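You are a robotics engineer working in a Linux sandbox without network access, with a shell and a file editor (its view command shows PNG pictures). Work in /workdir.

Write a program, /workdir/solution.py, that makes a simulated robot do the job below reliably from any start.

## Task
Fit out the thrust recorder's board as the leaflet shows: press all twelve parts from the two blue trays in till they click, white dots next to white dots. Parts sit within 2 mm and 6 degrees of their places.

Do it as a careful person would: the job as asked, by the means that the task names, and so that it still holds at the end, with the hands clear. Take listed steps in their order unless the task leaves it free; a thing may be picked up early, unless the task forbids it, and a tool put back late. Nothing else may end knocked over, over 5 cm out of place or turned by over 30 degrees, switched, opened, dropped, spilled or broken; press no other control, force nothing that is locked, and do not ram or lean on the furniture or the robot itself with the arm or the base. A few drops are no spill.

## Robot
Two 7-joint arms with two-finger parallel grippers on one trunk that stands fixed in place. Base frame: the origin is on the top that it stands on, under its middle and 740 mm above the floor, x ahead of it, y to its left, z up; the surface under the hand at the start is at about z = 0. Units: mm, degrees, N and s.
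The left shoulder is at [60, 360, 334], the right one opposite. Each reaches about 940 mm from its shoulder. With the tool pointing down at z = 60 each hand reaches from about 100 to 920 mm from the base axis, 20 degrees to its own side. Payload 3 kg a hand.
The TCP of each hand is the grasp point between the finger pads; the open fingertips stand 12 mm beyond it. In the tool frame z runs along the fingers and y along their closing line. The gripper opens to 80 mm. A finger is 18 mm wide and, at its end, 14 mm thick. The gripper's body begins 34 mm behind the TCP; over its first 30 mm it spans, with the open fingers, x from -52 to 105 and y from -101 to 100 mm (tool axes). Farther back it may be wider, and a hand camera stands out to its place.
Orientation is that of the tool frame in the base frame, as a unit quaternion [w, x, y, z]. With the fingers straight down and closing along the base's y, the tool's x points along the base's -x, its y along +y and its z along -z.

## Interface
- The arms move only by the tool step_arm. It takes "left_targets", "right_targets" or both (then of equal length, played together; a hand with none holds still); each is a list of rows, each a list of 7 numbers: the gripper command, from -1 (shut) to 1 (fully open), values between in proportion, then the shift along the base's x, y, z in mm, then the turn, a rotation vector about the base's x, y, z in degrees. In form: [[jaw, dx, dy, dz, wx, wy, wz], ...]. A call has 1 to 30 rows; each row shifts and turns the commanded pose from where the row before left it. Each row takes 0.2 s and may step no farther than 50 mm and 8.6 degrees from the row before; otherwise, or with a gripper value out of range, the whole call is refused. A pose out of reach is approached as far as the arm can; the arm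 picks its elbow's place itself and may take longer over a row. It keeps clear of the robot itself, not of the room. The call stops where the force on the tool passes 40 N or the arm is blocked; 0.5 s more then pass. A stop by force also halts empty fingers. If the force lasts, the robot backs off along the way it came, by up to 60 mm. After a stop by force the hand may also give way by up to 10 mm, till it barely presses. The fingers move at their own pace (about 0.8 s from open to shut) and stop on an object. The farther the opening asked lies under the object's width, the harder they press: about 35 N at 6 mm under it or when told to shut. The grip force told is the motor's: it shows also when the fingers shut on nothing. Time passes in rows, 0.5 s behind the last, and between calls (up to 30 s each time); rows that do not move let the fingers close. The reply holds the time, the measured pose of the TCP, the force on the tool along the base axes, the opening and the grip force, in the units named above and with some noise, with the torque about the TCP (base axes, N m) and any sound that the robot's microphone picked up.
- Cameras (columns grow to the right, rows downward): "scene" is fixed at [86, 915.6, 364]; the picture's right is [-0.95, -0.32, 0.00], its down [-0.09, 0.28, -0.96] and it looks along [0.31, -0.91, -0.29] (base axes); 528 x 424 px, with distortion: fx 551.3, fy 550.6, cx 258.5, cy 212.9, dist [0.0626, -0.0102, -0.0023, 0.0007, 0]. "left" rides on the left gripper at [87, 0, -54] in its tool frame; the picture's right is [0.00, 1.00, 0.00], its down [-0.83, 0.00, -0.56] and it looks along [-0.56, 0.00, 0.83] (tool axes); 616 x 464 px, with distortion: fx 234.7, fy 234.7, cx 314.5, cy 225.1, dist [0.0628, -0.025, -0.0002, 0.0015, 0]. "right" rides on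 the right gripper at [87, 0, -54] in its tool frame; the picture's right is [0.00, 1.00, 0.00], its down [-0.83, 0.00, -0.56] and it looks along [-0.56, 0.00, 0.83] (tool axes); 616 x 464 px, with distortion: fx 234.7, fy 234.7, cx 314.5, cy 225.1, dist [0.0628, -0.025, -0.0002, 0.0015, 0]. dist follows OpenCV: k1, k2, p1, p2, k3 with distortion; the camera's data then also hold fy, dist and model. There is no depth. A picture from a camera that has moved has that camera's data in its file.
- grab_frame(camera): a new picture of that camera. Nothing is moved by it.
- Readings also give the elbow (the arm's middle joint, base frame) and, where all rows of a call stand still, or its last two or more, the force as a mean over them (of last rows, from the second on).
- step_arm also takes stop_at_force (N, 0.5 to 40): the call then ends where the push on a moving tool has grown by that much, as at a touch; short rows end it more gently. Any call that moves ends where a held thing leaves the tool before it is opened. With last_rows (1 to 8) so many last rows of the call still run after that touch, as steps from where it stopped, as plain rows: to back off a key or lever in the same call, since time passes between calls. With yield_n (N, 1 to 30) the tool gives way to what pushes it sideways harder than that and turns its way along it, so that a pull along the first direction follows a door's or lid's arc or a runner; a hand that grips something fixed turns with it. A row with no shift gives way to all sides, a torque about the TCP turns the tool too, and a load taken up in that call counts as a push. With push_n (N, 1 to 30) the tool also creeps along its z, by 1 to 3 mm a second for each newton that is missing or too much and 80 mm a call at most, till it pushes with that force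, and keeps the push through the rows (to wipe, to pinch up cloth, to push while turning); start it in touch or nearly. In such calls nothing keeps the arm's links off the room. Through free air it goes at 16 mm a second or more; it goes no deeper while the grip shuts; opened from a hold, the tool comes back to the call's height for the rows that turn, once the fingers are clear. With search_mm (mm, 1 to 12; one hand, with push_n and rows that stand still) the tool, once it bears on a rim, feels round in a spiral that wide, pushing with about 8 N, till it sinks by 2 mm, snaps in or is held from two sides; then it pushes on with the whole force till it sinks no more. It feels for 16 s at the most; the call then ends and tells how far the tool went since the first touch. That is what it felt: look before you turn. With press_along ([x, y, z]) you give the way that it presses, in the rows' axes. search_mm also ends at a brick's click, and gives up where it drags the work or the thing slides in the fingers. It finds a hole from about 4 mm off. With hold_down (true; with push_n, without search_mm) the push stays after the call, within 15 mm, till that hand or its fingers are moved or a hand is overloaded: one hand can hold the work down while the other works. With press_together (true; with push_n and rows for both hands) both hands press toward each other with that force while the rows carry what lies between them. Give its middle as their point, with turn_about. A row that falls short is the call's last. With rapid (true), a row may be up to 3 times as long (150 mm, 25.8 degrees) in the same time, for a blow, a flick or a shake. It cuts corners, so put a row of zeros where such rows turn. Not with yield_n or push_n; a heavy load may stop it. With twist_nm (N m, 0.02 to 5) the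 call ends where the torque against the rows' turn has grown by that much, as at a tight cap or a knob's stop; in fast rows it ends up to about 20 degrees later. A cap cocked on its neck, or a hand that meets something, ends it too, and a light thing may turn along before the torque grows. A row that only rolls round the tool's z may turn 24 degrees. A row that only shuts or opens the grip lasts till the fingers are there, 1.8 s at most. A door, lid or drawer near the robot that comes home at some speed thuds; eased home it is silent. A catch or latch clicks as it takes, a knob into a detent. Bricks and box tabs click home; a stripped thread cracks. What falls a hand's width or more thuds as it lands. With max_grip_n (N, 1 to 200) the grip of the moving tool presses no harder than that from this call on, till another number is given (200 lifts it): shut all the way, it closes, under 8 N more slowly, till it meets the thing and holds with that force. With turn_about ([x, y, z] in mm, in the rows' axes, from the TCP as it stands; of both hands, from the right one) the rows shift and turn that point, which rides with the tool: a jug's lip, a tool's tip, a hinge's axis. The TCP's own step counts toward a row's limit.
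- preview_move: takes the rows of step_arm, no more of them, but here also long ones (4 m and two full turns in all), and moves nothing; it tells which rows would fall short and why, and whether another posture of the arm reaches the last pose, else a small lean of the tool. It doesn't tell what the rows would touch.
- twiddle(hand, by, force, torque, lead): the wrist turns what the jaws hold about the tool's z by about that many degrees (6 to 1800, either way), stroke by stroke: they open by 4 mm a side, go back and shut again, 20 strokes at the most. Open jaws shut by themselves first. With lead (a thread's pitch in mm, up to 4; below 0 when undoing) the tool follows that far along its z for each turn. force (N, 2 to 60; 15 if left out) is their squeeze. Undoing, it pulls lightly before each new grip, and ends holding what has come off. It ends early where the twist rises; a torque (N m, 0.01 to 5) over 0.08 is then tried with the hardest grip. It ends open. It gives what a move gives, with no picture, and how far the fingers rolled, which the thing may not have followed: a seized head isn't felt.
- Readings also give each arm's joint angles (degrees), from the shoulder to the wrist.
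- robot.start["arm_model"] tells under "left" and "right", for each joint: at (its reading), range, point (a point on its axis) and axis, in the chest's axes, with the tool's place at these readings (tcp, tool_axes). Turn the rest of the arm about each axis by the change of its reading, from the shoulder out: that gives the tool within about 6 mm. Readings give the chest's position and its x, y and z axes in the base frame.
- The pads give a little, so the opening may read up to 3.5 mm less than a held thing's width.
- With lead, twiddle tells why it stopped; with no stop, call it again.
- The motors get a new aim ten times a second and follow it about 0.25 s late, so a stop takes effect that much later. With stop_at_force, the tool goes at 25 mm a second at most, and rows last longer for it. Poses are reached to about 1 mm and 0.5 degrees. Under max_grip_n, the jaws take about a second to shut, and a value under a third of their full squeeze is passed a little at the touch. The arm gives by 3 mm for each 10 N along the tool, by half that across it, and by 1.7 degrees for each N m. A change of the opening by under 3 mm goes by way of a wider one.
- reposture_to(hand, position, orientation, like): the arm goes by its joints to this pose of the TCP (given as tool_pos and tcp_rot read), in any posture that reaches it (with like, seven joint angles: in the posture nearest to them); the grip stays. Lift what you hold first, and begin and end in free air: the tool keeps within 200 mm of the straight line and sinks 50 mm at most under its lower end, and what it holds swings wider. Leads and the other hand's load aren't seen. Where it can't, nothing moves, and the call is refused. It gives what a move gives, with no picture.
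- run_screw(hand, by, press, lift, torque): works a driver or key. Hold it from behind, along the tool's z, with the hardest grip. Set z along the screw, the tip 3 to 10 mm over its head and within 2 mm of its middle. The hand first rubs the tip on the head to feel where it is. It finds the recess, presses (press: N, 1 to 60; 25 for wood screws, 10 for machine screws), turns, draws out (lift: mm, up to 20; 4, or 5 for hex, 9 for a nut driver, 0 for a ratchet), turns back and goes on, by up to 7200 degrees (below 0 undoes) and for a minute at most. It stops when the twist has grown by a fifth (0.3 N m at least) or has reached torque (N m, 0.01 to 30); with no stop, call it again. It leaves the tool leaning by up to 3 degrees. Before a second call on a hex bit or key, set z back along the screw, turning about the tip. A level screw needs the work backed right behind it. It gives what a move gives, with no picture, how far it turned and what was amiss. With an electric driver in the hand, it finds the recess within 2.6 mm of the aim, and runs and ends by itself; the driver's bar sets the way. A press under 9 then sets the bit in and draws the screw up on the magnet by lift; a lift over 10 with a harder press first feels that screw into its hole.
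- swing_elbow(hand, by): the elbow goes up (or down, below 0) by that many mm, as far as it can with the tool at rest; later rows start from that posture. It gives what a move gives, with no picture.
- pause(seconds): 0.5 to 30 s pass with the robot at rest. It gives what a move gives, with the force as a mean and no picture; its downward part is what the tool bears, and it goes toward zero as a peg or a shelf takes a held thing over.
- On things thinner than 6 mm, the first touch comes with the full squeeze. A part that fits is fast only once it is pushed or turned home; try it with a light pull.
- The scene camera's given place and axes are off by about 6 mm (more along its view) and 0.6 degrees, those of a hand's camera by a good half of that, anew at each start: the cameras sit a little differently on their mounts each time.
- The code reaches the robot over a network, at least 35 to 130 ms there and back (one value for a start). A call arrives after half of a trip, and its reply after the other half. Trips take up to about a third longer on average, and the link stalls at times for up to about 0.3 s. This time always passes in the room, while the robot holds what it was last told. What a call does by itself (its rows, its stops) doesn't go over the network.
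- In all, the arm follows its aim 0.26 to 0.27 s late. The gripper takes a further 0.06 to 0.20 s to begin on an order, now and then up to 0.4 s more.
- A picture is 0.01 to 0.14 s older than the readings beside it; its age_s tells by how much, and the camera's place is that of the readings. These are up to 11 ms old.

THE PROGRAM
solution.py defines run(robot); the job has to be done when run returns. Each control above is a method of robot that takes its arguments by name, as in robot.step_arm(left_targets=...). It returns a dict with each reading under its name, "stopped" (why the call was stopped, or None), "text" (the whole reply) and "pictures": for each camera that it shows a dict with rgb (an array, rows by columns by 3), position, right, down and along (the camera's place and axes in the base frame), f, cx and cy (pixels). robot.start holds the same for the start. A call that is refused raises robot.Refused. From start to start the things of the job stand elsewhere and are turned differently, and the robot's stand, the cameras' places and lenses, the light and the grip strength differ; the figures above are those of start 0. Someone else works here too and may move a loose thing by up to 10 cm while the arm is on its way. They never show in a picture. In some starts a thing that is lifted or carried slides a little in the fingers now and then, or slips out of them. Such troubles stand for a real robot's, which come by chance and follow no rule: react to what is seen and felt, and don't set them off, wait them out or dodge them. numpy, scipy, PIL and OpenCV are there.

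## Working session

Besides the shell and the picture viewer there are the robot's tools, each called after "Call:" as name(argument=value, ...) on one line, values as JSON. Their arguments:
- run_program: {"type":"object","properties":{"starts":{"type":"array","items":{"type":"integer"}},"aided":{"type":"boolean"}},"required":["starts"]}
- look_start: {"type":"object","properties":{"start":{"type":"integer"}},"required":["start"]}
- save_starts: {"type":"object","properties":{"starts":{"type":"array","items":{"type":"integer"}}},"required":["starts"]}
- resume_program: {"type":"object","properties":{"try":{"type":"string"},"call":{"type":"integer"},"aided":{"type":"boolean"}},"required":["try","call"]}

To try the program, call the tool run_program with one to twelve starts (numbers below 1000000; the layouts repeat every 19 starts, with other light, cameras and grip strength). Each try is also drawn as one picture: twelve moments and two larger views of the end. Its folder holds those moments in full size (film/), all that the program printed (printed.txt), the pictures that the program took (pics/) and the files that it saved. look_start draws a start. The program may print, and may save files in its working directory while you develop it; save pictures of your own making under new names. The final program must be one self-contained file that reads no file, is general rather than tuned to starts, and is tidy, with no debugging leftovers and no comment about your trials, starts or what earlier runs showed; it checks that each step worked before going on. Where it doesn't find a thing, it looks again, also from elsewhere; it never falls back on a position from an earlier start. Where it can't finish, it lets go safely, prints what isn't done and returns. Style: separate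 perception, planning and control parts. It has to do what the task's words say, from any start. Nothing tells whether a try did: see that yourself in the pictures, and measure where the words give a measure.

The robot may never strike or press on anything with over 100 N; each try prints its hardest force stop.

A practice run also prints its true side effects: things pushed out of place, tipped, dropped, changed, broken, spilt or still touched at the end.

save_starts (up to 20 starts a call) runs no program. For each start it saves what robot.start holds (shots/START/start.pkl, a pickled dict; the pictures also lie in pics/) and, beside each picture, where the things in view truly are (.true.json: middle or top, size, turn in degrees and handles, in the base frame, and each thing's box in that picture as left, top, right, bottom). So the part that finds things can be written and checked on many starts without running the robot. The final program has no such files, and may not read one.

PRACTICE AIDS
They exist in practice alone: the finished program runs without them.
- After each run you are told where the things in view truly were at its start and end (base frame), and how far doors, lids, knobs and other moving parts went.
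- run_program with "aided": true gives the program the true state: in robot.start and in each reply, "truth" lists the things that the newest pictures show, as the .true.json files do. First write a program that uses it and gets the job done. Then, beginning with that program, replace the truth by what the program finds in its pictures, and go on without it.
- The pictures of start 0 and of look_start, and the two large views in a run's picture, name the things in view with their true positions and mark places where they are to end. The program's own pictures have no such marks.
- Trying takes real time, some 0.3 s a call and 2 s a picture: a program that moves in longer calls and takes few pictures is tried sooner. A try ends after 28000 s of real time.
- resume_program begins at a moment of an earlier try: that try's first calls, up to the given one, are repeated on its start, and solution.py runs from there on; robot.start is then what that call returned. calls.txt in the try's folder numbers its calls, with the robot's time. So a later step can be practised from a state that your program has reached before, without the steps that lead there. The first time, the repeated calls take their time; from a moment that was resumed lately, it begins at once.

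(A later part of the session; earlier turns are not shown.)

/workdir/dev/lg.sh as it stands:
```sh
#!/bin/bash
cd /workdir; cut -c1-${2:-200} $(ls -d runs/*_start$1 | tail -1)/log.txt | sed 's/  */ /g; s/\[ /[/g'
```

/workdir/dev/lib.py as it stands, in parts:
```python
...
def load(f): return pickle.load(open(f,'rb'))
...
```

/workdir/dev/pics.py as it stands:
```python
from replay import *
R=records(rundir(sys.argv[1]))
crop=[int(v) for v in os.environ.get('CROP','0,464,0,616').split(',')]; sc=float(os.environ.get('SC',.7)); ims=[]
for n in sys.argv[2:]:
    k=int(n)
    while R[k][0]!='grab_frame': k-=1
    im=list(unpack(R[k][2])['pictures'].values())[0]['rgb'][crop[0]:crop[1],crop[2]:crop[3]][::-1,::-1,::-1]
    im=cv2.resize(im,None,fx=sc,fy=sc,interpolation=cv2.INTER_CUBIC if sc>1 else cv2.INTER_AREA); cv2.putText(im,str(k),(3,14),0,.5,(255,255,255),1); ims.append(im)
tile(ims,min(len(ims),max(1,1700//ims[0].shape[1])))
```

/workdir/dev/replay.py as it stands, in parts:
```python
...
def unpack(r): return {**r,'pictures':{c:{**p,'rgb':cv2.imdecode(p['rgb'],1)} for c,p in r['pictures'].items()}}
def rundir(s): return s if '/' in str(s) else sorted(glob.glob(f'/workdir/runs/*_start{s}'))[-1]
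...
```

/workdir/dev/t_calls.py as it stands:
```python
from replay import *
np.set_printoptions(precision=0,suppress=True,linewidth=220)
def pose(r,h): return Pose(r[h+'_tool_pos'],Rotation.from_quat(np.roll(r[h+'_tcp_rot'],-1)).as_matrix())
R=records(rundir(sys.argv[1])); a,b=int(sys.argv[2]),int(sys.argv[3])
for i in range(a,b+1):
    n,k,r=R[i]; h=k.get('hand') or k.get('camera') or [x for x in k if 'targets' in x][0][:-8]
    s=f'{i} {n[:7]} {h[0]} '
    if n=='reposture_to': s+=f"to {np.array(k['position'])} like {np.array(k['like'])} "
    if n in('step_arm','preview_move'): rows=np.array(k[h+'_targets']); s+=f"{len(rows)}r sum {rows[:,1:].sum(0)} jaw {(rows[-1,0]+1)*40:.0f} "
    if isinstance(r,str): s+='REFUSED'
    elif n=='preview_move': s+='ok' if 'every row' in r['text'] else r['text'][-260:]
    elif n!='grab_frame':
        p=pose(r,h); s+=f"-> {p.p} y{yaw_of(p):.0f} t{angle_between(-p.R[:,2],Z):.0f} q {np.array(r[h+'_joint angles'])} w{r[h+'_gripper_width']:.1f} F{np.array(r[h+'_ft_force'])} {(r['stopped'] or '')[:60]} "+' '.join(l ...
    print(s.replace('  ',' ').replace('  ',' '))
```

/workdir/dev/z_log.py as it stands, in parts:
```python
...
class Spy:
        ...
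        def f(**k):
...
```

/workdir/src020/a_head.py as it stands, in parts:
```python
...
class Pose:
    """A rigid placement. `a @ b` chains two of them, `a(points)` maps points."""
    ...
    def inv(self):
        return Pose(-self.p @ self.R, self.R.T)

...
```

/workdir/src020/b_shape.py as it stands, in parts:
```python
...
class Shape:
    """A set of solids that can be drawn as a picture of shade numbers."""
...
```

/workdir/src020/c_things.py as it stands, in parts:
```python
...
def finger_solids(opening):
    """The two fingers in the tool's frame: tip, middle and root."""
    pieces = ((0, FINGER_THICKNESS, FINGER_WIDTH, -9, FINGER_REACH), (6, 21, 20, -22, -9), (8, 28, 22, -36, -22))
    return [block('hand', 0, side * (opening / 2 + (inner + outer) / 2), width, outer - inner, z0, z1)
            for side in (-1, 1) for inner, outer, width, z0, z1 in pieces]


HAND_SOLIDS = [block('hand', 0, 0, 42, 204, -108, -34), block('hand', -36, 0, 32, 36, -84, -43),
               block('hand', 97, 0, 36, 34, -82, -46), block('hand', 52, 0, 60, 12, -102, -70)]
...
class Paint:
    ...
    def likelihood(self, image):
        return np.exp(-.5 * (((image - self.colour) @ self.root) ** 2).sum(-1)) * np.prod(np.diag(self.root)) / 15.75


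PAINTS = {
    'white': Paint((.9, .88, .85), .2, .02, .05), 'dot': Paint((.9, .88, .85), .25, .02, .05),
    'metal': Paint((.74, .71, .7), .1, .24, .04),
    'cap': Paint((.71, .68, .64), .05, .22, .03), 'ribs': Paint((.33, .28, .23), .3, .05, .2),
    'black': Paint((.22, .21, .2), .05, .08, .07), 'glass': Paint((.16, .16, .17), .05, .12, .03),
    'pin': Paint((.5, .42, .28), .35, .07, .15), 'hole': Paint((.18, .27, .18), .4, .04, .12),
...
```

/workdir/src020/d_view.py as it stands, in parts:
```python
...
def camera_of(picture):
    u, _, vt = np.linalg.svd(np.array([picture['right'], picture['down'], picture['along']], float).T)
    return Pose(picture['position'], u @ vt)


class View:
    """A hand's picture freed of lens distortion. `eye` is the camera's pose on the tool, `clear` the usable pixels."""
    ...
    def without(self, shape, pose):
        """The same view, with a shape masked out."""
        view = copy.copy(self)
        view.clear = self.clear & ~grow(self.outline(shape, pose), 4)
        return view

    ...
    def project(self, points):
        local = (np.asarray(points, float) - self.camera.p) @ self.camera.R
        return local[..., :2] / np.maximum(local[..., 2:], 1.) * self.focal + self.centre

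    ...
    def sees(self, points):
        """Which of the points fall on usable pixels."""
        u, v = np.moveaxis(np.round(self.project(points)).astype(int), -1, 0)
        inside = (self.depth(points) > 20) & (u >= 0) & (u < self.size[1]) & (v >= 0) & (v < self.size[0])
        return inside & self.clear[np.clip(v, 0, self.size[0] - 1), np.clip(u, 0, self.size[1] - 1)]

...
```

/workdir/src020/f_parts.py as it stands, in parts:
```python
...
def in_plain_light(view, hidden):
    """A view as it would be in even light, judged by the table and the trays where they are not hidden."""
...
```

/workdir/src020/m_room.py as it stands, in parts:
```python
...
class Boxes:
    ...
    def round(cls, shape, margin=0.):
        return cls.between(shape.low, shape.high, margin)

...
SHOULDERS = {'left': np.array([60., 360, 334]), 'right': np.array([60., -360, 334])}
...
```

```bash
cd /workdir/dev; export OMP_NUM_THREADS=1; cat > t_wb.py <<'E'
from replay import *
def pose(r,h): return Pose(r[h+'_tool_pos'],Rotation.from_quat(np.roll(r[h+'_tcp_rot'],-1)).as_matrix())
def views(run,upto=140):
    R=[]
    with open(run+'/rec.pkl','rb') as f:
        for _ in range(upto):
            try: R.append(pickle.load(f))
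            except EOFError: break
    st=unpack(R[0][2]); eye={h:pose(st,h).inv()@camera_of(st['pictures'][h]) for h in SHOULDERS}; rd=dict(st); V=[]; T=list(st.get('truth',[]))
    for i,(n,k,r) in enumerate(R[1:],1):
        if isinstance(r,dict): T+=r.get('truth') or []
        if n in('step_arm','reposture_to') and isinstance(r,dict): rd.update(r)
        if n=='grab_frame':
            h=k['camera']; v=View(unpack(r)['pictures'][h],h,pose(rd,h),eye[h])
            if v.camera.p[2]>300: V.append(v.without(Shape(finger_solids(rd[h+'_gripper_width'])+HAND_SOLIDS[:1]),v.tool))
    return V,T
if __name__=='__main__':
  for run in sorted(glob.glob('/workdir/runs/0[12][79057]_*')):
    if not os.path.exists(run+'/rec.pkl'): continue
    V,T=views(run); tr=[t['centre'] for t in T if ' tray' in t['name']]
    if not tr: continue
    out=run[-11:]
    for h in SHOULDERS:
        W=[];C=[]
        for v in V:
            if v.hand!=h: continue
            p=in_plain_light(v,np.zeros(v.size,bool))
            r,g,b=np.moveaxis(v.rgb+1e-3,-1,0); wood=(1.1*g<r)&(r<1.6*g)&(.45*g<b)&(b<.85*g)&v.clear
            pts=np.array([[c[0]+x,c[1]+y,4] for c in tr[::max(1,len(tr)//6)] for x in range(-80,81,20) for y in range(-80,81,20)]); pts=pts[v.sees(pts)]
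            u=np.round(v.project(pts)).astype(int); C+=list(p.rgb[u[:,1],u[:,0]]); W.append(np.median(p.rgb[wood],0))
        if C:
            w,c=np.median(W,0),np.median(C,0); cw=c/(w/w[1])*PAINTS['wood'].colour/PAINTS['wood'].colour[1]
            out+=' | w %.2f %.2f t %.2f %.2f g%.2f -> %.2f %.2f L%.1f'%(w[0]/w[1],w[2]/w[1],c[0]/c[1],c[2]/c[1],c[1],cw[0]/cw[1],cw[2]/cw[1],np.median(PAINTS['tray'].likelihood(np.float32(C))))
    print(out)
E
python3 t_wb.py; python3 -c "print(.62/.47,.31/.47,.52/.64,.73/.64)"
```

```text
/015_start0 | w 1.36 0.63 t 0.85 1.10 g0.66 -> 0.82 1.16 L204.8 | w 1.34 0.62 t 0.84 1.10 g0.66 -> 0.82 1.17 L286.4
/015_start1 | w 1.35 0.61 t 0.85 1.05 g0.66 -> 0.83 1.15 L32.9 | w 1.31 0.62 t 0.81 1.09 g0.66 -> 0.82 1.17 L301.9
/015_start2 | w 1.29 0.67 t 0.81 1.14 g0.65 -> 0.83 1.13 L494.4 | w 1.29 0.65 t 0.81 1.12 g0.65 -> 0.83 1.14 L483.0
/015_start3 | w 1.31 0.66 t 0.81 1.15 g0.67 -> 0.82 1.15 L484.7 | w 1.32 0.64 t 0.81 1.12 g0.67 -> 0.81 1.15 L472.7
/015_start4 | w 1.30 0.65 t 0.81 1.15 g0.65 -> 0.82 1.16 L477.0 | w 1.29 0.66 t 0.80 1.15 g0.65 -> 0.82 1.16 L433.6
/015_start5 | w 1.37 0.65 t 0.84 1.13 g0.66 -> 0.81 1.16 L357.4 | w 1.33 0.65 t 0.82 1.15 g0.66 -> 0.81 1.17 L498.6
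/015_start6 | w 1.30 0.71 t 0.81 1.20 g0.66 -> 0.82 1.12 L168.3 | w 1.30 0.68 t 0.81 1.17 g0.66 -> 0.82 1.13 L322.2
/015_start7 | w 1.35 0.65 t 0.84 1.13 g0.66 -> 0.82 1.15 L383.0 | w 1.33 0.66 t 0.84 1.11 g0.66 -> 0.83 1.12 L355.5
/015_start8 | w 1.35 0.62 t 0.85 1.08 g0.66 -> 0.83 1.15 L80.8 | w 1.33 0.63 t 0.83 1.10 g0.66 -> 0.83 1.16 L241.4
/015_start9 | w 1.31 0.69 t 0.81 1.19 g0.67 -> 0.82 1.13 L259.0 | w 1.36 0.67 t 0.83 1.17 g0.67 -> 0.81 1.15 L356.2
017_start39 | w 1.33 0.66 t 0.83 1.14 g0.67 -> 0.82 1.14 L453.5 | w 1.39 0.64 t 0.86 1.13 g0.67 -> 0.81 1.16 L255.8
017_start40 | w 1.30 0.64 t 0.82 1.12 g0.66 -> 0.83 1.14 L461.9 | w 1.31 0.65 t 0.82 1.13 g0.66 -> 0.82 1.15 L497.7
017_start41 | w 1.38 0.62 t 0.86 1.10 g0.67 -> 0.82 1.17 L157.6 | w 1.40 0.59 t 0.86 1.07 g0.67 -> 0.82 1.19 L29.8
017_start43 | w 1.35 0.64 t 0.85 1.13 g0.66 -> 0.83 1.16 L302.2 | w 1.41 0.61 t 0.88 1.06 g0.67 -> 0.83 1.16 L8.9
017_start46 | w 1.34 0.65 t 0.83 1.13 g0.66 -> 0.82 1.15 L455.6 | w 1.31 0.66 t 0.80 1.16 g0.66 -> 0.81 1.16 L417.7
017_start47 | w 1.29 0.67 t 0.82 1.13 g0.66 -> 0.83 1.11 L494.1 | w 1.25 0.69 t 0.79 1.10 g0.67 -> 0.84 1.05 L210.2
017_start49 | w 1.36 0.63 t 0.86 1.09 g0.66 -> 0.83 1.14 L110.6 | w 1.39 0.63 t 0.87 1.10 g0.66 -> 0.82 1.16 L93.1
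017_start50 | w 1.39 0.60 t 0.86 1.06 g0.66 -> 0.82 1.16 L21.7 | w 1.38 0.59 t 0.86 1.05 g0.66 -> 0.82 1.18 L27.5
017_start51 | w 1.31 0.62 t 0.83 1.07 g0.66 -> 0.83 1.15 L147.2 | w 1.35 0.63 t 0.85 1.10 g0.66 -> 0.83 1.16 L205.4
017_start52 | w 1.26 0.69 t 0.78 1.20 g0.67 -> 0.81 1.14 L93.6 | w 1.34 0.68 t 0.82 1.17 g0.67 -> 0.81 1.14 L384.6
017_start54 | w 1.35 0.63 t 0.83 1.12 g0.66 -> 0.81 1.17 L424.1 | w 1.40 0.60 t 0.86 1.07 g0.66 -> 0.81 1.17 L55.2
017_start56 | w 1.30 0.64 t 0.81 1.13 g0.66 -> 0.82 1.16 L491.8 | w 1.32 0.63 t 0.82 1.10 g0.66 -> 0.82 1.16 L345.1
019_start57 | w 1.30 0.64 t 0.82 1.12 g0.66 -> 0.83 1.16 L473.9 | w 1.32 0.62 t 0.83 1.09 g0.66 -> 0.83 1.17 L271.3
019_start58 | w 1.35 0.64 t 0.86 1.11 g0.67 -> 0.84 1.14 L145.9 | w 1.35 0.64 t 0.85 1.11 g0.67 -> 0.83 1.14 L208.0
019_start59 | w 1.25 0.66 t 0.78 1.16 g0.66 -> 0.82 1.15 L272.0 | w 1.31 0.65 t 0.82 1.14 g0.66 -> 0.83 1.15 L505.2
019_start60 | w 1.30 0.67 t 0.81 1.17 g0.67 -> 0.82 1.15 L372.3 | w 1.26 0.68 t 0.78 1.19 g0.67 -> 0.82 1.15 L112.5
019_start62 | w 1.39 0.60 t 0.88 1.05 g0.71 -> 0.84 1.15 L2.5 | w 1.35 0.59 t 0.85 1.04 g0.66 -> 0.83 1.16 L13.1
019_start64 | w 1.27 0.66 t 0.79 1.16 g0.66 -> 0.81 1.16 L303.3 | w 1.37 0.62 t 0.84 1.11 g0.66 -> 0.81 1.18 L334.6
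019_start65 | w 1.37 0.64 t 0.84 1.12 g0.67 -> 0.81 1.16 L348.1 | w 1.36 0.65 t 0.84 1.14 g0.67 -> 0.81 1.16 L442.9
019_start66 | w 1.35 0.63 t 0.84 1.11 g0.66 -> 0.82 1.16 L273.5 | w 1.29 0.65 t 0.80 1.14 g0.67 -> 0.81 1.17 L454.7
019_start68 | w 1.25 0.70 t 0.78 1.20 g0.66 -> 0.82 1.13 L61.3 | w 1.24 0.69 t 0.77 1.17 g0.66 -> 0.82 1.12 L95.8
019_start70 | w 1.33 0.63 t 0.84 1.10 g0.67 -> 0.83 1.14 L231.9 | w 1.35 0.63 t 0.85 1.11 g0.67 -> 0.83 1.15 L211.7
019_start74 | w 1.33 0.63 t 0.83 1.11 g0.66 -> 0.82 1.16 L357.4 | w 1.34 0.61 t 0.84 1.09 g0.66 -> 0.82 1.17 L169.4
019_start75 | w 1.27 0.68 t 0.79 1.17 g0.67 -> 0.83 1.13 L231.7 | w 1.26 0.66 t 0.79 1.13 g0.67 -> 0.83 1.13 L408.3
020_start78 | w 1.36 0.61 t 0.85 1.07 g0.66 -> 0.82 1.16 L69.6 | w 1.36 0.60 t 0.84 1.08 g0.66 -> 0.81 1.18 L135.6
020_start79 | w 1.35 0.62 t 0.83 1.11 g0.67 -> 0.81 1.17 L301.9 | w 1.42 0.60 t 0.87 1.08 g0.67 -> 0.81 1.19 L46.1
020_start80 | w 1.35 0.63 t 0.85 1.10 g0.66 -> 0.84 1.15 L185.9 | w 1.32 0.63 t 0.83 1.10 g0.66 -> 0.83 1.15 L292.1
020_start82 | w 1.28 0.66 t 0.80 1.14 g0.66 -> 0.82 1.15 L445.0 | w 1.34 0.64 t 0.83 1.12 g0.67 -> 0.82 1.16 L398.6
020_start85 | w 1.31 0.65 t 0.82 1.13 g0.66 -> 0.82 1.15 L494.9 | w 1.33 0.63 t 0.83 1.12 g0.66 -> 0.82 1.17 L421.7
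020_start86 | w 1.34 0.59 t 0.85 1.03 g0.74 -> 0.83 1.15 L4.4 | w 1.35 0.66 t 0.85 1.14 g0.66 -> 0.83 1.14 L340.3
020_start87 | w 1.29 0.66 t 0.80 1.14 g0.66 -> 0.82 1.15 L469.7 | w 1.26 0.68 t 0.78 1.19 g0.66 -> 0.82 1.15 L137.8
020_start88 | w 1.34 0.61 t 0.82 1.09 g0.66 -> 0.81 1.19 L285.6 | w 1.38 0.60 t 0.85 1.08 g0.66 -> 0.81 1.19 L90.6
020_start89 | w 1.31 0.62 t 0.82 1.09 g0.66 -> 0.83 1.16 L259.4 | w 1.31 0.63 t 0.82 1.11 g0.66 -> 0.82 1.17 L425.2
020_start90 | w 1.40 0.62 t 0.87 1.09 g0.66 -> 0.82 1.16 L79.9 | w 1.47 0.59 t 0.91 1.05 g0.74 -> 0.82 1.17 L0.3
020_start91 | w 1.31 0.68 t 0.82 1.16 g0.66 -> 0.83 1.13 L408.8 | w 1.33 0.66 t 0.83 1.14 g0.67 -> 0.82 1.15 L458.1
020_start92 | w 1.35 0.64 t 0.84 1.12 g0.66 -> 0.83 1.16 L330.8 | w 1.32 0.66 t 0.82 1.16 g0.67 -> 0.82 1.16 L451.5
1.319148936170213 0.6595744680851064 0.8125 1.140625
```

```bash
cd /workdir/dev; export OMP_NUM_THREADS=1; python3 - <<'E'
from t_wb import *
for s in (90,86,47,68):
    V,T=views(rundir(s),300)
    for h in SHOULDERS:
        o=[]
        for v in V:
            if v.hand!=h: continue
            r,g,b=np.moveaxis(v.rgb+1e-3,-1,0); wood=(1.1*g<r)&(r<1.7*g)&(.42*g<b)&(b<.8*g)&v.clear
            o.append('%.2f/%.2f(%.0f)'%(np.median((r/g)[wood]),np.median((b/g)[wood]),100*wood.mean()))
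        print(s,h,' '.join(o[:12]))
E
./lg.sh 86 190 | awk '/===== MOTOR/{f=1} f' | head -75
```

```text
90 left 1.41/0.62(49) 1.41/0.61(51) 1.40/0.62(47) 1.40/0.62(51) 1.40/0.61(49) 1.39/0.62(47) 1.41/0.61(49) 1.41/0.62(48) 1.40/0.62(51) 1.40/0.62(49) 1.38/0.63(46) 1.40/0.62(51)
90 right 1.48/0.59(52) 1.47/0.59(55) 1.48/0.58(55) 1.48/0.58(50) 1.48/0.58(55) 1.47/0.59(55) 1.49/0.58(52) 1.48/0.58(53) 1.47/0.59(56) 1.48/0.58(57) 1.48/0.59(47)
86 left 1.34/0.59(51) 1.34/0.59(53) 1.34/0.59(53) 1.34/0.59(53) 1.34/0.59(48)
86 right 1.35/0.66(48) 1.35/0.66(51) 1.34/0.66(52) 1.35/0.65(54) 1.36/0.65(49)
47 left 1.30/0.67(42) 1.29/0.67(43) 1.29/0.67(46) 1.30/0.67(44) 1.29/0.68(42)
47 right 1.25/0.69(44) 1.24/0.70(41) 1.24/0.70(45) 1.24/0.70(49) 1.25/0.69(50) 1.25/0.69(46)
68 left 1.24/0.70(42) 1.25/0.70(43) 1.24/0.71(44) 1.24/0.71(45) 1.24/0.70(44) 1.24/0.71(39)
68 right 1.24/0.69(44) 1.23/0.70(44) 1.25/0.68(49) 1.23/0.70(50) 1.24/0.68(47)
 702 ===== MOTOR t=976 cpu=192
 738 follow_board True 0.54 [0.2 -0.7 -0.2 -0. ] 
 738 note_all leaflet [521. 28. 0.] trays [[365.0, -266.0], [365.0, 244.0]]
 ampl[272, 239] knob[325, -172] ampl[235, -232] (8s)
 743 recognise 1v terminal plug [274.5 239.4 10.3] y96 up[-0. -1. 0.] low4.5 s5.4 m0.24 TRUE d[-0.5 0.4 0.3] dyaw -0 tilt 90 
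 750 recognise 2v terminal plug [274.6 239.3 10.5] y95 up[-0. -1. -0.] low4.7 s3.7 m0.25 TRUE d[-0.4 0.3 0.5] dyaw -1 tilt 90 
 756 pick right [281.9 240. 17.2] y-175 t0 in part [0. -6.9 2.5] open 29 cost 0.0
 757 refit 3v [0.2 0.2 -0.1 -0. ] s4.6 TRUE d[-0.3 0.5 0.2] dyaw -1 tilt 90 
 763 ease_in short -0.7 off [-0.4 -0.3 0.7] F [0.1 -1. -0.4] 
 765 grip w 20.1/21.0 F [0.4 0. -0.5] 
 766 hand_over [400. 0. 140.] [400. 17.7 157.7] y-90 t45
 772 fit_grip [0. -0.2 2.4 -0. 0.1 0.1] marks [926, 0] TRUE d[-1.7 -0.7 0.4] dyaw -0 tilt 46 
 782 fit_offered [-0.4 -0.8 -0.2 -1.1 0.7 -0. ] facing 0 dot 777 TRUE d[0.4 0.8 0.6] dyaw -0 tilt 46 
 785 ease_in short -0.0 off [-0.5 -0.1 0. ] F [0.3 -0.3 -0.5] 
 787 grip w 19.7/21.0 F [-0.9 0.3 -0.8] 
 797 fit_grip [-0. 0.1 0.7 0. 0.2 0.3] marks [-176, -916] TRUE d[-0.6 -0.3 -0.3] dyaw -0 tilt 1 
 797 follow_board True 0.57 [-0.3 0.8 0.1 -0. ] 
 808 heard: snap
 810 press True h0.4 [395.5 -83.3 45.6] y-177 t0 7.2/0 6.2/0 5.3/2 4.8/4 4.6/5 3.7/6 3.2/7 2.6/9 0.5/7 0.4/10 0.4/2 side [0.1 -0.4] F [-2. -1.] 
 813 refit 1v [-0. 0.2 -0. 1.5] s0.7 TRUE d[-0.3 -0.1 -0.3] dyaw 2 tilt 0 
 813 ===== POWER t=1123 cpu=211
 820 recognise 1v terminal plug [233.6 -229.5 5.2] y-146 up[-0. -1. -0.] low-0.6 s3.5 m0.36 TRUE d[0.6 0.5 -0.8] dyaw 0 tilt 90 
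 823 recognise 2v terminal plug [233.6 -229.6 6.4] y-146 up[-0. -1. -0.] low0.6 s1.6 m0.42 TRUE d[0.6 0.4 0.4] dyaw -0 tilt 90 
 829 pick left [228.6 -232.9 13.1] y-146 t0 in part [6. -6.9 9.9] open 28 cost 5.5
 830 refit 3v [-0.1 0. 0.2 0. ] s2.3 TRUE d[0.5 0.4 0.3] dyaw -0 tilt 90 
 835 ease_in short -0.8 off [-0.5 0.2 0.8] F [-1.2 0.1 -0.3] 
 837 grip w 14.7/19.8 F [0.1 0.4 -1.3] 
 845 fit_grip [-0. -1.7 -0.4 -0.1 0.1 -0.8] marks [2446, 0] TRUE d[0.2 0.7 -1. ] dyaw 1 tilt 90 
 847 stop row 7 (left hand): TOUCH
 849 put_down [228. -95. 7.] 
 849 ===== POWER t=1174 cpu=221
 856 recognise 1v None terminal plug [228. -95. 7.] 
 859 recognise 1v None terminal plug [228. -95. 7.] 
 874 swing [-6. -2. 1. 133. -3. 84. -4.] off [19. -0. -19. 0. -1. -0. 1.] 
 896 follow_board True 0.55 [0.1 -0.4 -0.2 -0. ] 
 896 note_all leaflet [521. 25. 0.] trays [[365.0, -265.0], [365.0, 245.0]]
 knob[325, -171] ampl[482, 198] ampl[482, 226]? ampl[332, 144]? ampl[334, 123]? (10s)
 903 recognise 1v None amplifier [482. 198. 10.] 
 909 recognise 1v terminal plug [499.5 187.4 21.5] y159 up[0.9 -0.1 0.5] low9.7 s2.6 m0.00 
 916 recognise 2v None amplifier [499. 187. 22.] 
 919 recognise 2v None amplifier [499. 187. 22.] 
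 922 recognise 1v None amplifier [482. 226. 10.] 
 925 recognise 1v None amplifier [482. 226. 10.] 
 931 recognise 1v None amplifier [332. 144. 10.] 
 934 recognise 1v terminal plug [319.6 127.8 20.4] y11 up[1. -0. 0.] low10.0 s2.6 m0.09 
 940 recognise 2v None amplifier [320. 128. 20.] 
 944 REFUSED reposture_to it found no way there; nothing moved
 949 recognise 2v None amplifier [320. 128. 20.] 
 956 recognise 1v None amplifier [334. 123. 10.] 
 959 recognise 1v None amplifier [334. 123. 10.] 
 959 !!! SETBACK in find no terminal plug is to be seen
 963 make_safe done 
 998 follow_board True 0.56 [-0.3 0. -0.1 0. ] 
 998 note_all leaflet [521. 28. 0.] trays [[366.0, -265.0], [365.0, 245.0]]
 knob[325, -171] ampl[446, 234] ampl[448, 261]? ampl[452, 90]? knob[391, 139]? ampl[336, 162]? (9s)
 998 ===== POWER t=1366 cpu=281
1006 recognise 1v None amplifier [446. 234. 10.] 
1009 recognise 1v None amplifier [446. 234. 10.] 
1015 recognise 1v None amplifier [452. 90. 10.] 
1015 try_travel NO left [449.7 91.3 58.8] y-30 t12 
1018 recognise 1v None amplifier [452. 90. 10.] 
1021 recognise 1v None amplifier [448. 261. 10.] 
1024 swing [4. 2. 18. 159. -12. 15. -44.] off [13. -0. -13. 0. 2. -0. -1.] 
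1028 recognise 1v terminal plug [458. 249.3 27.5] y135 up[0.8 -0.3 0.6] low14.9 s3.6 m0.23 
1034 recognise 2v None amplifier [458. 249. 27.] 
1035 swing [20. 1. 2. 158. -0. 20. -187.] off [-16. 0. 15. -0. -1. -0. 1.] 
1038 recognise 2v None amplifier [458. 249. 27.] 
1044 recognise 1v None amplifier [336. 162. 10.] 
1050 recognise 1v terminal plug [319.8 157.4 30.2] y-145 up[-0.7 0.7 0. ] low18.6 s4.0 m0.32 
1056 recognise 2v None amplifier [320. 157. 30.] 
1062 recognise 2v None amplifier [320. 157. 30.] 
1098 follow_board True 0.54 [0.4 0.1 -0.2 0. ] 
1098 note_all leaflet [521. 34. 0.] trays [[365.0, -266.0], [364.0, 245.0]]
 knob[325, -173] ampl[468, 22] ampl[445, 331]? ampl[448, 192]? ampl[448, 166]? (10s)
1103 recognise 1v None amplifier [468. 22. 10.] 
```

```bash
cd /workdir/dev; export OMP_NUM_THREADS=1; python3 t_calls.py 86 835 856 | cut -c1-170; CROP=0,300,130,500 SC=1.1 python3 pics.py 86 830 845 856 903
```

```text
835 step_ar l 4r sum [ 0. 0. -12. 0. 0. 0.] jaw 28 -> [ 228. -233. 12.] y-146 t0 q [ 40. 50. 35. 107. -45. 39. -44.] w27.6 F[-1. 0. -0.] 
836 step_ar l 2r sum [0. 0. 0. 0. 0. 0.] jaw 0 -> [ 228. -233. 12.] y-146 t0 q [ 40. 50. 35. 107. -46. 39. -44.] w16.5 F[ 0. 1. -1.] 
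837 step_ar l 2r sum [0. 0. 0. 0. 0. 0.] jaw 0 -> [ 228. -233. 12.] y-146 t0 q [ 40. 50. 35. 107. -46. 39. -44.] w14.7 F[ 0. 0. -1.] 
838 step_ar l 6r sum [-0. -0. 42. 0. 0. 0.] jaw 0 -> [ 229. -234. 54.] y-146 t0 q [ 37. 45. 38. 109. -42. 42. -45.] w14.9 F[-0. -0. -1.] 
839 preview l 1r sum [ 0. 0. 56. 0. 0. 0.] jaw 0 ok
840 step_ar l 4r sum [ 0. 0. 56. 0. 0. 0.] jaw 0 -> [ 230. -234. 110.] y-146 t0 q [ 34. 39. 43. 110. -38. 46. -48.] w14.4 F[ 0. -0. 0.] 
841 repostu l to [ 208. -154. 69.] like [ 61. 27. 13. 125. -14. 37. -36.] -> [ 209. -154. 70.] y-120 t7 q [ 60. 27. 14. 124. -15. 37. -35.] w14.3 F[ 0. 0. -0.] 
842 repostu l to [ 230. -101. 110.] like [ 88. 14. -17. 139. 9. 27. -24.] -> [ 230. -101. 110.] y-87 t0 q [ 89. 15. -18. 139. 10. 28. -24.] w14.3 F[-0. 0. 0.] 
843 preview l 3r sum [ -0. 0. -98. -0. -0. -0.] jaw 0 ok
844 step_ar l 4r sum [ -0. 0. -56. -0. -0. -0.] jaw 0 -> [ 230. -101. 53.] y-87 t0 q [ 85. 23. -13. 138. 15. 20. -28.] w14.3 F[ 1. -0. -0.] 
845 grab_fr l 
846 step_ar l 3r sum [ 0. -0. -26. 0. 0. 0.] jaw 0 -> [ 231. -100. 28.] y-87 t0 q [ 83. 27. -11. 137. 17. 17. -29.] w14.3 F[-1. 0. 1.] 
847 step_ar l 8r sum [ 0. 0. -24. 0. 0. 0.] jaw 0 -> [ 230. -102. 12.] y-87 t0 q [ 82. 30. -9. 136. 18. 15. -30.] w14.3 F[1. 1. 0.] stopped in row 7 (left hand): the forc
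848 step_ar l 2r sum [0. 0. 0. 0. 0. 0.] jaw 26 -> [ 230. -102. 12.] y-87 t0 q [ 82. 30. -9. 136. 18. 15. -30.] w26.6 F[ 0. -0. 0.] 
849 step_ar l 6r sum [-0. 0. 42. 0. 0. 0.] jaw 26 -> [ 230. -100. 54.] y-87 t0 q [ 84. 23. -13. 138. 14. 20. -27.] w26.6 F[ 0. -0. 0.] 
850 preview l 1r sum [ 0. 0. 56. 0. 0. 0.] jaw 26 ok
851 step_ar l 4r sum [ 0. 0. 56. 0. 0. 0.] jaw 26 -> [ 231. -101. 111.] y-87 t0 q [ 87. 14. -16. 139. 8. 27. -23.] w26.6 F[ 0. 0. -1.] 
852 repostu l to [252. -84. 96.] like [ 44. 19. 23. 132. -19. 42. -2.] -> [253. -84. 96.] y-84 t12 q [ 44. 19. 23. 132. -19. 42. -2.] w26.6 F[ 0. -0. 1.] 
853 repostu l to [ 228. -154. 110.] like [ 22. 46. 58. 111. -44. 72. 13.] -> [ 228. -154. 110.] y-90 t20 q [ 23. 44. 56. 111. -43. 71. 12.] w26.6 F[0. 0. 0.] 
854 preview l 1r sum [ -0. 0. -53. -0. 0. -0.] jaw 26 ok
855 step_ar l 4r sum [ -0. 0. -53. -0. 0. -0.] jaw 26 -> [ 227. -155. 57.] y-90 t20 q [ 27. 49. 51. 110. -46. 67. 13.] w26.6 F[ 0. -1. -0.] 
856 grab_fr l 
```

View /workdir/dev/v.png

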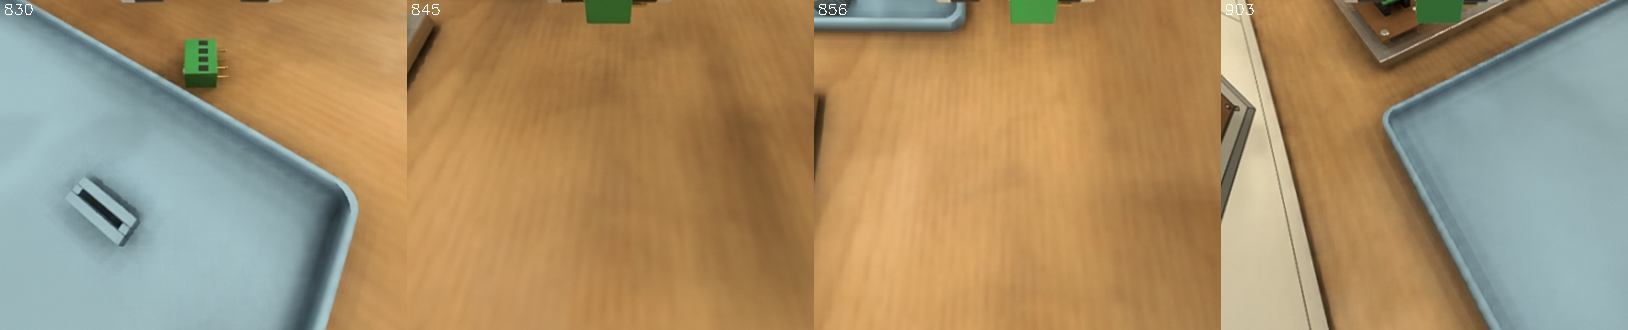

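```bash
cd /workdir; grep -H -E "grip w [0-9.]+/(19.8|20.4|14.9|15.0|15.3|15.4|17.2|14.6|9.1|12.5)" runs/01[579]*/log.txt runs/020*/log.txt | cut -c1-70; echo; grep -h -c REFUSED runs/020*/log.txt | tr '\n' ' '; echo; grep -E "SETBACK|heard: (thud|pop)|stop .*(blocked|passed|left)" runs/020_start{78,79,80,82,85,87,88,89,91}/log.txt | cut -c10-170 | head -40
```

```text
runs/015_start3/log.txt: 281 grip w 15.8/17.2 F [-0.6  0.3  0.7] 
runs/015_start7/log.txt:1033 grip w 18.8/19.8 F [-0.3 -0.5  0. ] 
runs/015_start8/log.txt: 247 grip w 16.0/17.2 F [ 0.  -0.5 -0.9] 
runs/017_start39/log.txt: 757 grip w 12.9/14.9 F [ 0.6  0.5 -0.6] 
runs/017_start46/log.txt: 273 grip w 15.7/17.2 F [-0.3 -0.5  0.4] 
runs/017_start47/log.txt:1151 grip w 18.8/19.8 F [ 0.7  0.2 -0.7] 
runs/017_start52/log.txt: 842 grip w 18.8/19.8 F [-0.1 -0.2  1.8] 
runs/017_start56/log.txt:1017 grip w 18.8/19.8 F [-0.3  0.9  0.4] 
runs/019_start64/log.txt: 726 grip w 18.8/19.8 F [-0.3  0.9  0.2] 
runs/019_start65/log.txt: 361 grip w 15.7/17.2 F [0.  0.2 0. ] 
runs/019_start65/log.txt: 935 grip w 18.7/19.8 F [ 0.3  0.2 -0.1] 
runs/019_start70/log.txt: 886 grip w 19.0/19.8 F [-0.2  0.8  0.8] 
runs/019_start74/log.txt: 921 grip w 14.6/19.8 F [-0.1  0.4  0.3] 
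runs/019_start75/log.txt:1114 grip w 18.9/19.8 F [-0.7 -1.   3.1] 
runs/020_start86/log.txt: 837 grip w 14.7/19.8 F [ 0.1  0.4 -1.3] 
runs/020_start91/log.txt: 302 grip w 16.0/17.2 F [-0.8 -0.1  0.2] 
runs/020_start92/log.txt:1162 grip w 11.6/12.5 F [ 0.6  0.9 -0.4] 

1 1 1 1 1 2 1 9 2 0 2 0 
start78/log.txt:  89    stop row 8 (left hand): TOUCH
start78/log.txt: 501    stop row 4 (left hand): TOUCH
start78/log.txt: 717    stop ft hand): the held thing left the tool
start78/log.txt: 717    heard: thud
start78/log.txt: 717 !!! SETBACK in swing the display slipped out of the left hand
start79/log.txt:  90    stop row 8 (left hand): TOUCH
start79/log.txt: 274    stop row 7 (left hand): TOUCH
start80/log.txt:  89    stop row 7 (left hand): TOUCH
start80/log.txt: 165 !!! SETBACK in grip the right hand did not get a proper hold of the amplifier
start80/log.txt: 382 !!! SETBACK in grip the right hand did not get a proper hold of the amplifier
start82/log.txt:  91    stop row 7 (left hand): TOUCH
start82/log.txt: 402    stop row 4 (left hand): TOUCH
start82/log.txt: 453 !!! SETBACK in pick the fingers met something above the fuse
start85/log.txt:  89    stop row 7 (left hand): TOUCH
start85/log.txt: 262    stop row 7 (left hand): TOUCH
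start85/log.txt: 406    stop row 5 (left hand): TOUCH
start85/log.txt: 409    stop row 3 (left hand): TOUCH
start85/log.txt: 611 !!! SETBACK in advance there is no way to take the clock module
start85/log.txt: 722 !!! SETBACK in advance there is no way to take the clock module
start85/log.txt: 830 !!! SETBACK in advance there is no way to take the clock module
start85/log.txt: 941 !!! SETBACK in advance there is no way to take the clock module
start85/log.txt:1052 !!! SETBACK in advance there is no way to take the clock module
start85/log.txt:1160 !!! SETBACK in advance there is no way to take the clock module
start85/log.txt:1272 !!! SETBACK in advance there is no way to take the clock module
start85/log.txt:1384 !!! SETBACK in advance there is no way to take the clock module
start87/log.txt:  90    stop row 8 (left hand): TOUCH
start87/log.txt: 253    stop row 7 (left hand): TOUCH
start88/log.txt:  89    stop row 8 (left hand): TOUCH
start89/log.txt:  89    stop row 7 (left hand): TOUCH
start89/log.txt: 150    stop ght hand): the held thing left the tool
start89/log.txt: 150 !!! SETBACK in swing the amplifier slipped out of the right hand
start91/log.txt:  92    stop row 7 (left hand): TOUCH
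start91/log.txt: 243    stop row 4 (left hand): TOUCH
start91/log.txt: 458    stop row 3 (left hand): the force on the tool passed its limit at 40 N (the readings are from after the stop)
```

```bash
cd /workdir/dev; ./lg.sh 85 170 | awk '/===== CLOCK/{f=1} f' | grep -v swing | head -42; echo; ./lg.sh 80 170 | awk '/===== THRUST/{f=1} f' | grep -v swing| head -60
```

```text
 378 ===== CLOCK t=503 cpu=103
 384 recognise 1v clock module [155.5 300.8 8.4] y87 up[-0. 0. 1.] low2.1 s5.4 m0.24 TRUE d[-0.5 -0.2 2.4] dyaw 0 tilt 0 
 388 REFUSED reposture_to it found no way there; nothing moved
 392 recognise 2v clock module [155.5 301.5 6.3] y88 up[-0. -0. 1.] low0.1 s3.8 m0.26 TRUE d[-0.5 0.5 0.3] dyaw 1 tilt 0 
 402 drag left [165.4 294.7 27.1] y-15 t54 [19.8 -19.8 0. ]
 403 refit 1v [0.9 -0.1 -0. 0.2] s4.8 TRUE d[0.4 0.4 0.5] dyaw 1 tilt 0 
 406 stop row 5 (left hand): TOUCH
 407 ease_in short 0.7 off [0.7 -0.3 -0.1] F [0.5 -0.7 1. ] 
 409 stop row 3 (left hand): TOUCH
 445 follow_board True 0.34 [0.5 -0.5 -0.3 -0.2] 
 445 note_all leaflet [464. 75. 0.] trays [[316.0, -215.0], [315.0, 295.0]]
 rela[456, -255] ampl[314, 353] knob[313, -172] ampl[340, -345] proc[392, 266] knob[252, 336] disp[142, 188] rela[462, -270]? rela[450, -240]? disp[166, 179]? proc[3
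 445 ===== CLOCK t=575 cpu=125
 479 follow_board True 0.35 [-0.3 1. -0. -0.1] 
 479 note_all leaflet [462. 70. 0.] trays [[315.0, -215.0], [315.0, 294.0]]
 rela[456, -254] ampl[314, 354] knob[312, -173] proc[391, 265] cloc[156, 300] ampl[340, -344] knob[252, 337] disp[142, 187] rela[462, -269]? disp[166, 178]? proc[368
 487 recognise 1v clock module [154.7 301.3 8.1] y87 up[-0. 0. 1.] low1.9 s5.3 m0.24 TRUE d[0.7 0.3 2.1] dyaw 0 tilt 0 
 494 recognise 2v clock module [154.2 301.3 6.5] y87 up[-0. -0. 1.] low0.3 s4.0 m0.28 TRUE d[0.2 0.3 0.5] dyaw 0 tilt 0 
 501 drag right [164.1 294.5 27.1] y-15 t54 [19.8 -19.8 0. ]
 502 refit 3v [0.1 0.1 -0. 0.1] s4.4 TRUE d[0.3 0.4 0.5] dyaw 0 tilt 0 
 506 ease_in short 2.8 off [2.5 -0.6 -1.3] F [0.4 -0.4 0.2] 
 548 follow_board True 0.44 [0.2 -0.5 0.2 0.2] 
 548 note_all leaflet [462. 73. 0.] trays [[315.0, -214.0], [319.0, 291.0]]
 rela[456, -254] ampl[318, 349] knob[312, -172] proc[397, 263] ampl[340, -344] knob[254, 331] disp[142, 187] proc[374, 253]? disp[166, 178]? rela[450, -239]? proc[42
 548 ===== CLOCK t=710 cpu=163
 582 follow_board True 0.34 [-0.4 -0.1 -0.3 -0. ] 
 582 note_all leaflet [464. 76. 0.] trays [[316.0, -216.0], [320.0, 291.0]]
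 rela[457, -254] ampl[318, 349] knob[313, -172] cloc[154, 299] ampl[340, -344] knob[256, 331] proc[397, 263] disp[142, 187] rela[457, -271]? disp[168, 184]? rela[446
 586 recognise 1v clock module [153.5 301.6 8.1] y87 up[-0. 0. 1.] low1.8 s5.2 m0.22 TRUE d[0.5 -0.4 2.1] dyaw -0 tilt 0 
 593 recognise 2v clock module [153. 301.7 6.8] y87 up[-0. -0. 1.] low0.6 s4.1 m0.28 TRUE d[0. -0.3 0.8] dyaw -0 tilt 0 
 601 pv left 3: the arm would meet the robot's body; short by 15.0 mm and 0.0 degrees; no clear posture from here
 601 try_travel NO left [175.6 293.5 66.4] y-15 t54 
 607 pv right 3: the arm would meet the robot's body; short by 13.0 mm and 0.0 degrees; no clear posture from here
 607 try_travel NO right [175.6 293.5 66.4] y-15 t54 
 611 !!! SETBACK in advance there is no way to take the clock module
 611 make_safe done 
 644 follow_board True 0.36 [0.1 0.1 -0. -0.1] 
 644 note_all leaflet [464. 74. 0.] trays [[315.0, -215.0], [320.0, 291.0]]
 rela[456, -253] ampl[318, 349] knob[313, -172] proc[397, 263] ampl[340, -344] disp[142, 187] rela[462, -268]? proc[374, 253]? disp[166, 178]? proc[420, 274]? rela[4
 644 ===== CLOCK t=843 cpu=205
 680 follow_board True 0.44 [0.4 -0. 0. 0.3] 
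 680 note_all leaflet [462. 73. 0.] trays [[315.0, -215.0], [320.0, 291.0]]

 128 ===== THRUST t=160 cpu=59
 135 recognise 1v amplifier [267.8 386.8 17.6] y89 up[0. 0. 1.] low12.3 s4.5 m0.10 TRUE d[-0.2 1.8 8.6] dyaw -1 tilt 0 
 142 recognise 2v amplifier [267.5 385.3 10.1] y89 up[0. 0. 1.] low4.8 s5.1 m0.19 TRUE d[-0.5 0.3 1.1] dyaw -1 tilt 0 (4s)
 154 pick right [267.5 385.3 22.2] y-91 t0 in part [0. 0. 17.7] open 28 cost 0.0
 155 refit 1v [0.4 0.5 0. 0.2] s5.1 TRUE d[-0.2 0.8 0.8] dyaw -1 tilt 0 
 162 ease_in short 0.0 off [-1. 0.5 -0. ] F [-0.5 -0.3 -0.1] 
 165 !!! SETBACK in grip the right hand did not get a proper hold of the amplifier
 172 make_safe done 
 206 follow_board True 0.37 [-0.4 -0.6 -0.1 -0.3] 
 206 note_all leaflet [512. 19. 0.] trays [[365.0, -215.0], [366.0, 293.0]]
 rela[468, 128] ampl[486, -298] knob[222, -265] cloc[295, 265] ampl[388, -338] fuse[398, -166] curr[409, -277] knob[379, 176] ampl[250, 146] proc[192, 232] disp[433,
 206 ===== THRUST t=275 cpu=84
 213 recognise 1v amplifier [487.6 -297.1 5.5] y93 up[-0. 0. 1.] low0.1 s5.4 m0.18 TRUE d[0.6 -0.1 0.5] dyaw -0 tilt 0 
 216 recognise 2v amplifier [487.6 -297. 5.5] y92 up[-0. 0. 1.] low0.1 s2.3 m0.19 TRUE d[0.6 -0. 0.5] dyaw -1 tilt 0 (4s)
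 216 recognise 2v None amplifier [492. -316. 10.] 
 219 recognise 1v None amplifier [492. -316. 10.] 
 222 recognise 1v None amplifier [492. -316. 10.] 
 225 pick right [487.6 -297. 17.8] y2 t0 in part [0. 0. 17.7] open 38 cost 0.5
 226 refit 3v [-0.1 0.1 0. -0.3] s3.7 TRUE d[0.5 0.1 0.5] dyaw -1 tilt 0 
 228 ease_in short -0.3 off [-0.6 -1.4 0.3] F [-0.4 0.4 0. ] 
 230 grip w 28.7/30.0 F [0.1 -1. 0.8] 
 238 fit_grip [0. 0.4 0.2 -0. -0. -0.4] marks [-66, -20] TRUE d[-1.3 0.3 0.2] dyaw 1 tilt 0 
 238 follow_board True 0.39 [0.6 0.1 -0.3 0.6] 
 249 heard: snap
 250 press True h0.5 [408.2 108.2 36.6] y-180 t0 7.8/-0 6.6/2 6.0/2 4.9/2 4.7/4 3.6/5 3.2/7 2.7/9 2.3/10 0.5/10 0.5/3 side [-0.4 -0.1] F [-5. 3.] 
 253 refit 1v [-0.5 0.5 0. -1.5] s3.4 TRUE d[-0.9 0.3 -0.5] dyaw -1 tilt 0 
 253 ===== TORQUE t=356 cpu=102
 259 recognise 1v terminal plug [388.4 -341.2 9. ] y-3 up[-0. -1. -0.] low3.2 s4.2 m0.32 TRUE d[-0.6 -0.2 3. ] dyaw 0 tilt 90 
 266 recognise 2v terminal plug [388.5 -341. 6.4] y-3 up[-0. -1. -0.] low0.6 s2.4 m0.31 TRUE d[-0.5 0. 0.4] dyaw -0 tilt 90 
 266 recognise 2v current module [408.6 -274.4 10.4] y164 up[-0. -0. 1.] low4.1 s4.6 m0.25 TRUE d[0.6 0.6 0.4] dyaw 0 tilt 0 
 273 recognise 1v terminal plug [252.4 146. 9.7] y-97 up[-0. 1. -0.] low3.9 s4.8 m0.05 TRUE d[-0.6 -0. 3.7] dyaw 0 tilt 90 
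 276 recognise 2v terminal plug [252.7 146. 6.1] y-97 up[-0. 1. -0.] low0.2 s3.4 m0.07 TRUE d[-0.3 0. 0.1] dyaw 0 tilt 90 
 284 recognise 1v None amplifier [480. -280. 10.] 
 291 recognise 1v None amplifier [480. -280. 10.] 
 327 follow_board True 0.33 [0. -0.1 -0. -0.4] 
 327 note_all leaflet [512. 22. 0.] trays [[365.0, -215.0], [366.0, 293.0]]
 rela[468, 128] ampl[270, 385] knob[223, -265] cloc[295, 263] knob[380, 176] proc[192, 232] fuse[400, -166] disp[434, 218] ampl[264, 367] rela[456, 118]? rela[482, 1
 331 recognise 1v amplifier [269.6 385. 11.2] y90 up[-0. 0. 1.] low5.9 s5.5 m0.19 TRUE d[-0.4 0. 2.2] dyaw 1 tilt 0 
 338 recognise 2v amplifier [269.9 385.1 9.9] y89 up[0. 0. 1.] low4.6 s5.2 m0.20 TRUE d[-0.1 0.1 0.9] dyaw -0 tilt 0 
 338 recognise 2v None amplifier [264. 367. 10.] 
 338 recognise 2v None amplifier [276. 403. 10.] 
 344 recognise 1v None amplifier [264. 367. 10.] 
 350 recognise 1v None amplifier [264. 367. 10.] 
 356 recognise 1v None amplifier [276. 403. 10.] 
 363 recognise 1v None amplifier [276. 403. 10.] 
 375 pick right [269.8 383.2 22.7] y-91 t12 in part [-1.9 0. 18.3] open 28 cost 1.0
 376 refit 1v [-0.2 0.4 0. 0.3] s5.4 TRUE d[-0.3 0.4 0.8] dyaw -0 tilt 0 
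 379 ease_in short -0.7 off [-0.5 -0.5 0.6] F [-0.6 0.3 -0.6] 
 382 !!! SETBACK in grip the right hand did not get a proper hold of the amplifier
 389 make_safe done 
 424 follow_board True 0.35 [-0.3 -0.1 -0.1 -0. ] 
 424 note_all leaflet [512. 22. 0.] trays [[365.0, -216.0], [366.0, 292.0]]
 rela[468, 127] knob[222, -265] curr[409, -275] cloc[295, 265] ampl[390, -338] fuse[400, -166] knob[380, 176] ampl[250, 146] proc[193, 230] disp[432, 220] curr[426, 
 424 ===== TORQUE t=596 cpu=173
 431 recognise 1v terminal plug [388.7 -340.6 7.4] y-3 up[-0. -1. 0.] low1.6 s4.5 m0.31 TRUE d[-0.3 0.4 1.4] dyaw -0 tilt 90 
 438 recognise 2v terminal plug [388.7 -340.7 6.6] y-3 up[-0. -1. 0.] low0.8 s2.1 m0.31 TRUE d[-0.3 0.3 0.6] dyaw -0 tilt 90 
 438 recognise 2v current module [408.4 -274.3 10.8] y164 up[0. -0. 1.] low4.5 s4.2 m0.28 TRUE d[0.4 0.7 0.8] dyaw 0 tilt 0 
 438 recognise 2v None amplifier [372. -332. 10.] 
 445 recognise 1v terminal plug [252.4 146. 8.4] y-97 up[-0. 1. -0.] low2.5 s5.0 m0.06 TRUE d[-0.6 0. 2.4] dyaw 0 tilt 90 
 448 recognise 2v terminal plug [252.5 146.2 5.7] y-97 up[-0. 1. -0.] low-0.1 s3.4 m0.06 TRUE d[-0.5 0.2 -0.3] dyaw -0 tilt 90 
```

```bash
cd /workdir/dev; export OMP_NUM_THREADS=1; python3 t_calls.py 80 155 167 | cut -c1-150; python3 t_calls.py 80 379 383 | cut -c1-150; CROP=0,330,110,510 SC=1.05 python3 pics.py 80 135 142 155 376
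```

```text
155 grab_fr r 
156 step_ar r 4r sum [ -1. 0. -29. 0. 0. 0.] jaw 28 -> [266. 385. 34.] y-90 t0 q [ 55. 72. 35. 57. -38. 61. -181.] w28.0 F[ 0. -0. 0.] 
157 step_ar r 5r sum [ 2. 0. -0. 0. -0. -0.] jaw 28 -> [269. 386. 34.] y-90 t0 q [ 55. 72. 35. 56. -38. 62. -181.] w28.0 F[0. 0. 0.] 
158 step_ar r 5r sum [-1. 0. 0. 0. -0. -0.] jaw 28 -> [268. 386. 34.] y-91 t0 q [ 56. 72. 35. 56. -38. 62. -181.] w28.0 F[-0. -0. -0.] 
159 step_ar r 5r sum [-0. -1. -0. 0. -0. 0.] jaw 28 -> [268. 386. 33.] y-90 t0 q [ 56. 72. 35. 56. -38. 61. -181.] w28.0 F[ 0. -1. 1.] 
160 step_ar r 5r sum [ 0. -1. 1. -0. 0. -0.] jaw 28 -> [268. 386. 35.] y-91 t0 q [ 55. 72. 35. 57. -38. 61. -181.] w28.0 F[-0. -0. 1.] 
161 step_ar r 5r sum [ 0. 0. -13. 0. 0. 0.] jaw 28 -> [268. 385. 24.] y-91 t0 q [ 56. 73. 35. 56. -38. 61. -181.] w28.0 F[ 0. -0. 0.] 
162 step_ar r 1r sum [ 0. 0. -1. 0. 0. 0.] jaw 28 -> [268. 385. 22.] y-91 t0 q [ 56. 73. 34. 56. -38. 61. -181.] w28.0 F[-0. -0. -0.] 
163 step_ar r 2r sum [0. 0. 0. 0. 0. 0.] jaw 0 -> [268. 385. 22.] y-91 t0 q [ 56. 73. 34. 56. -38. 61. -181.] w21.6 F[-0. -0. 0.] 
164 step_ar r 2r sum [0. 0. 0. 0. 0. 0.] jaw 0 -> [268. 385. 22.] y-91 t0 q [ 56. 73. 34. 56. -38. 61. -181.] w21.6 F[ 0. -0. -0.] 
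165 step_ar r 2r sum [0. 0. 0. 0. 0. 0.] jaw 28 -> [268. 385. 22.] y-91 t0 q [ 56. 73. 34. 56. -38. 61. -181.] w27.6 F[ 0. -0. -0.] 
166 step_ar r 6r sum [ 0. 0. 42. 0. 0. 0.] jaw 28 -> [268. 386. 63.] y-91 t0 q [ 54. 69. 36. 59. -38. 63. -181.] w27.6 F[-0. -0. -0.] 
167 preview r 1r sum [ 0. 0. 47. 0. 0. 0.] jaw 28 ok
379 step_ar r 4r sum [ 0. 0. -12. 0. 0. 0.] jaw 28 -> [269. 383. 22.] y-91 t12 q [ 64. 61. 14. 75. -14. 34. -189.] w27.8 F[-1. 0. -1.] 
380 step_ar r 2r sum [0. 0. 0. 0. 0. 0.] jaw 0 -> [269. 383. 22.] y-91 t12 q [ 63. 61. 14. 75. -14. 34. -189.] w21.8 F[1. 1. 0.] 
381 step_ar r 2r sum [0. 0. 0. 0. 0. 0.] jaw 0 -> [269. 383. 22.] y-91 t12 q [ 63. 61. 14. 75. -14. 34. -189.] w21.8 F[-1. -2. 2.] 
382 step_ar r 2r sum [0. 0. 0. 0. 0. 0.] jaw 28 -> [269. 383. 22.] y-91 t12 q [ 63. 61. 14. 75. -14. 34. -189.] w27.8 F[ 0. -1. 1.] 
383 step_ar r 6r sum [-0. -3. 42. 0. 0. 0.] jaw 28 -> [270. 380. 64.] y-91 t12 q [ 63. 55. 14. 79. -12. 36. -190.] w27.8 F[ 1. -0. -0.] 
```

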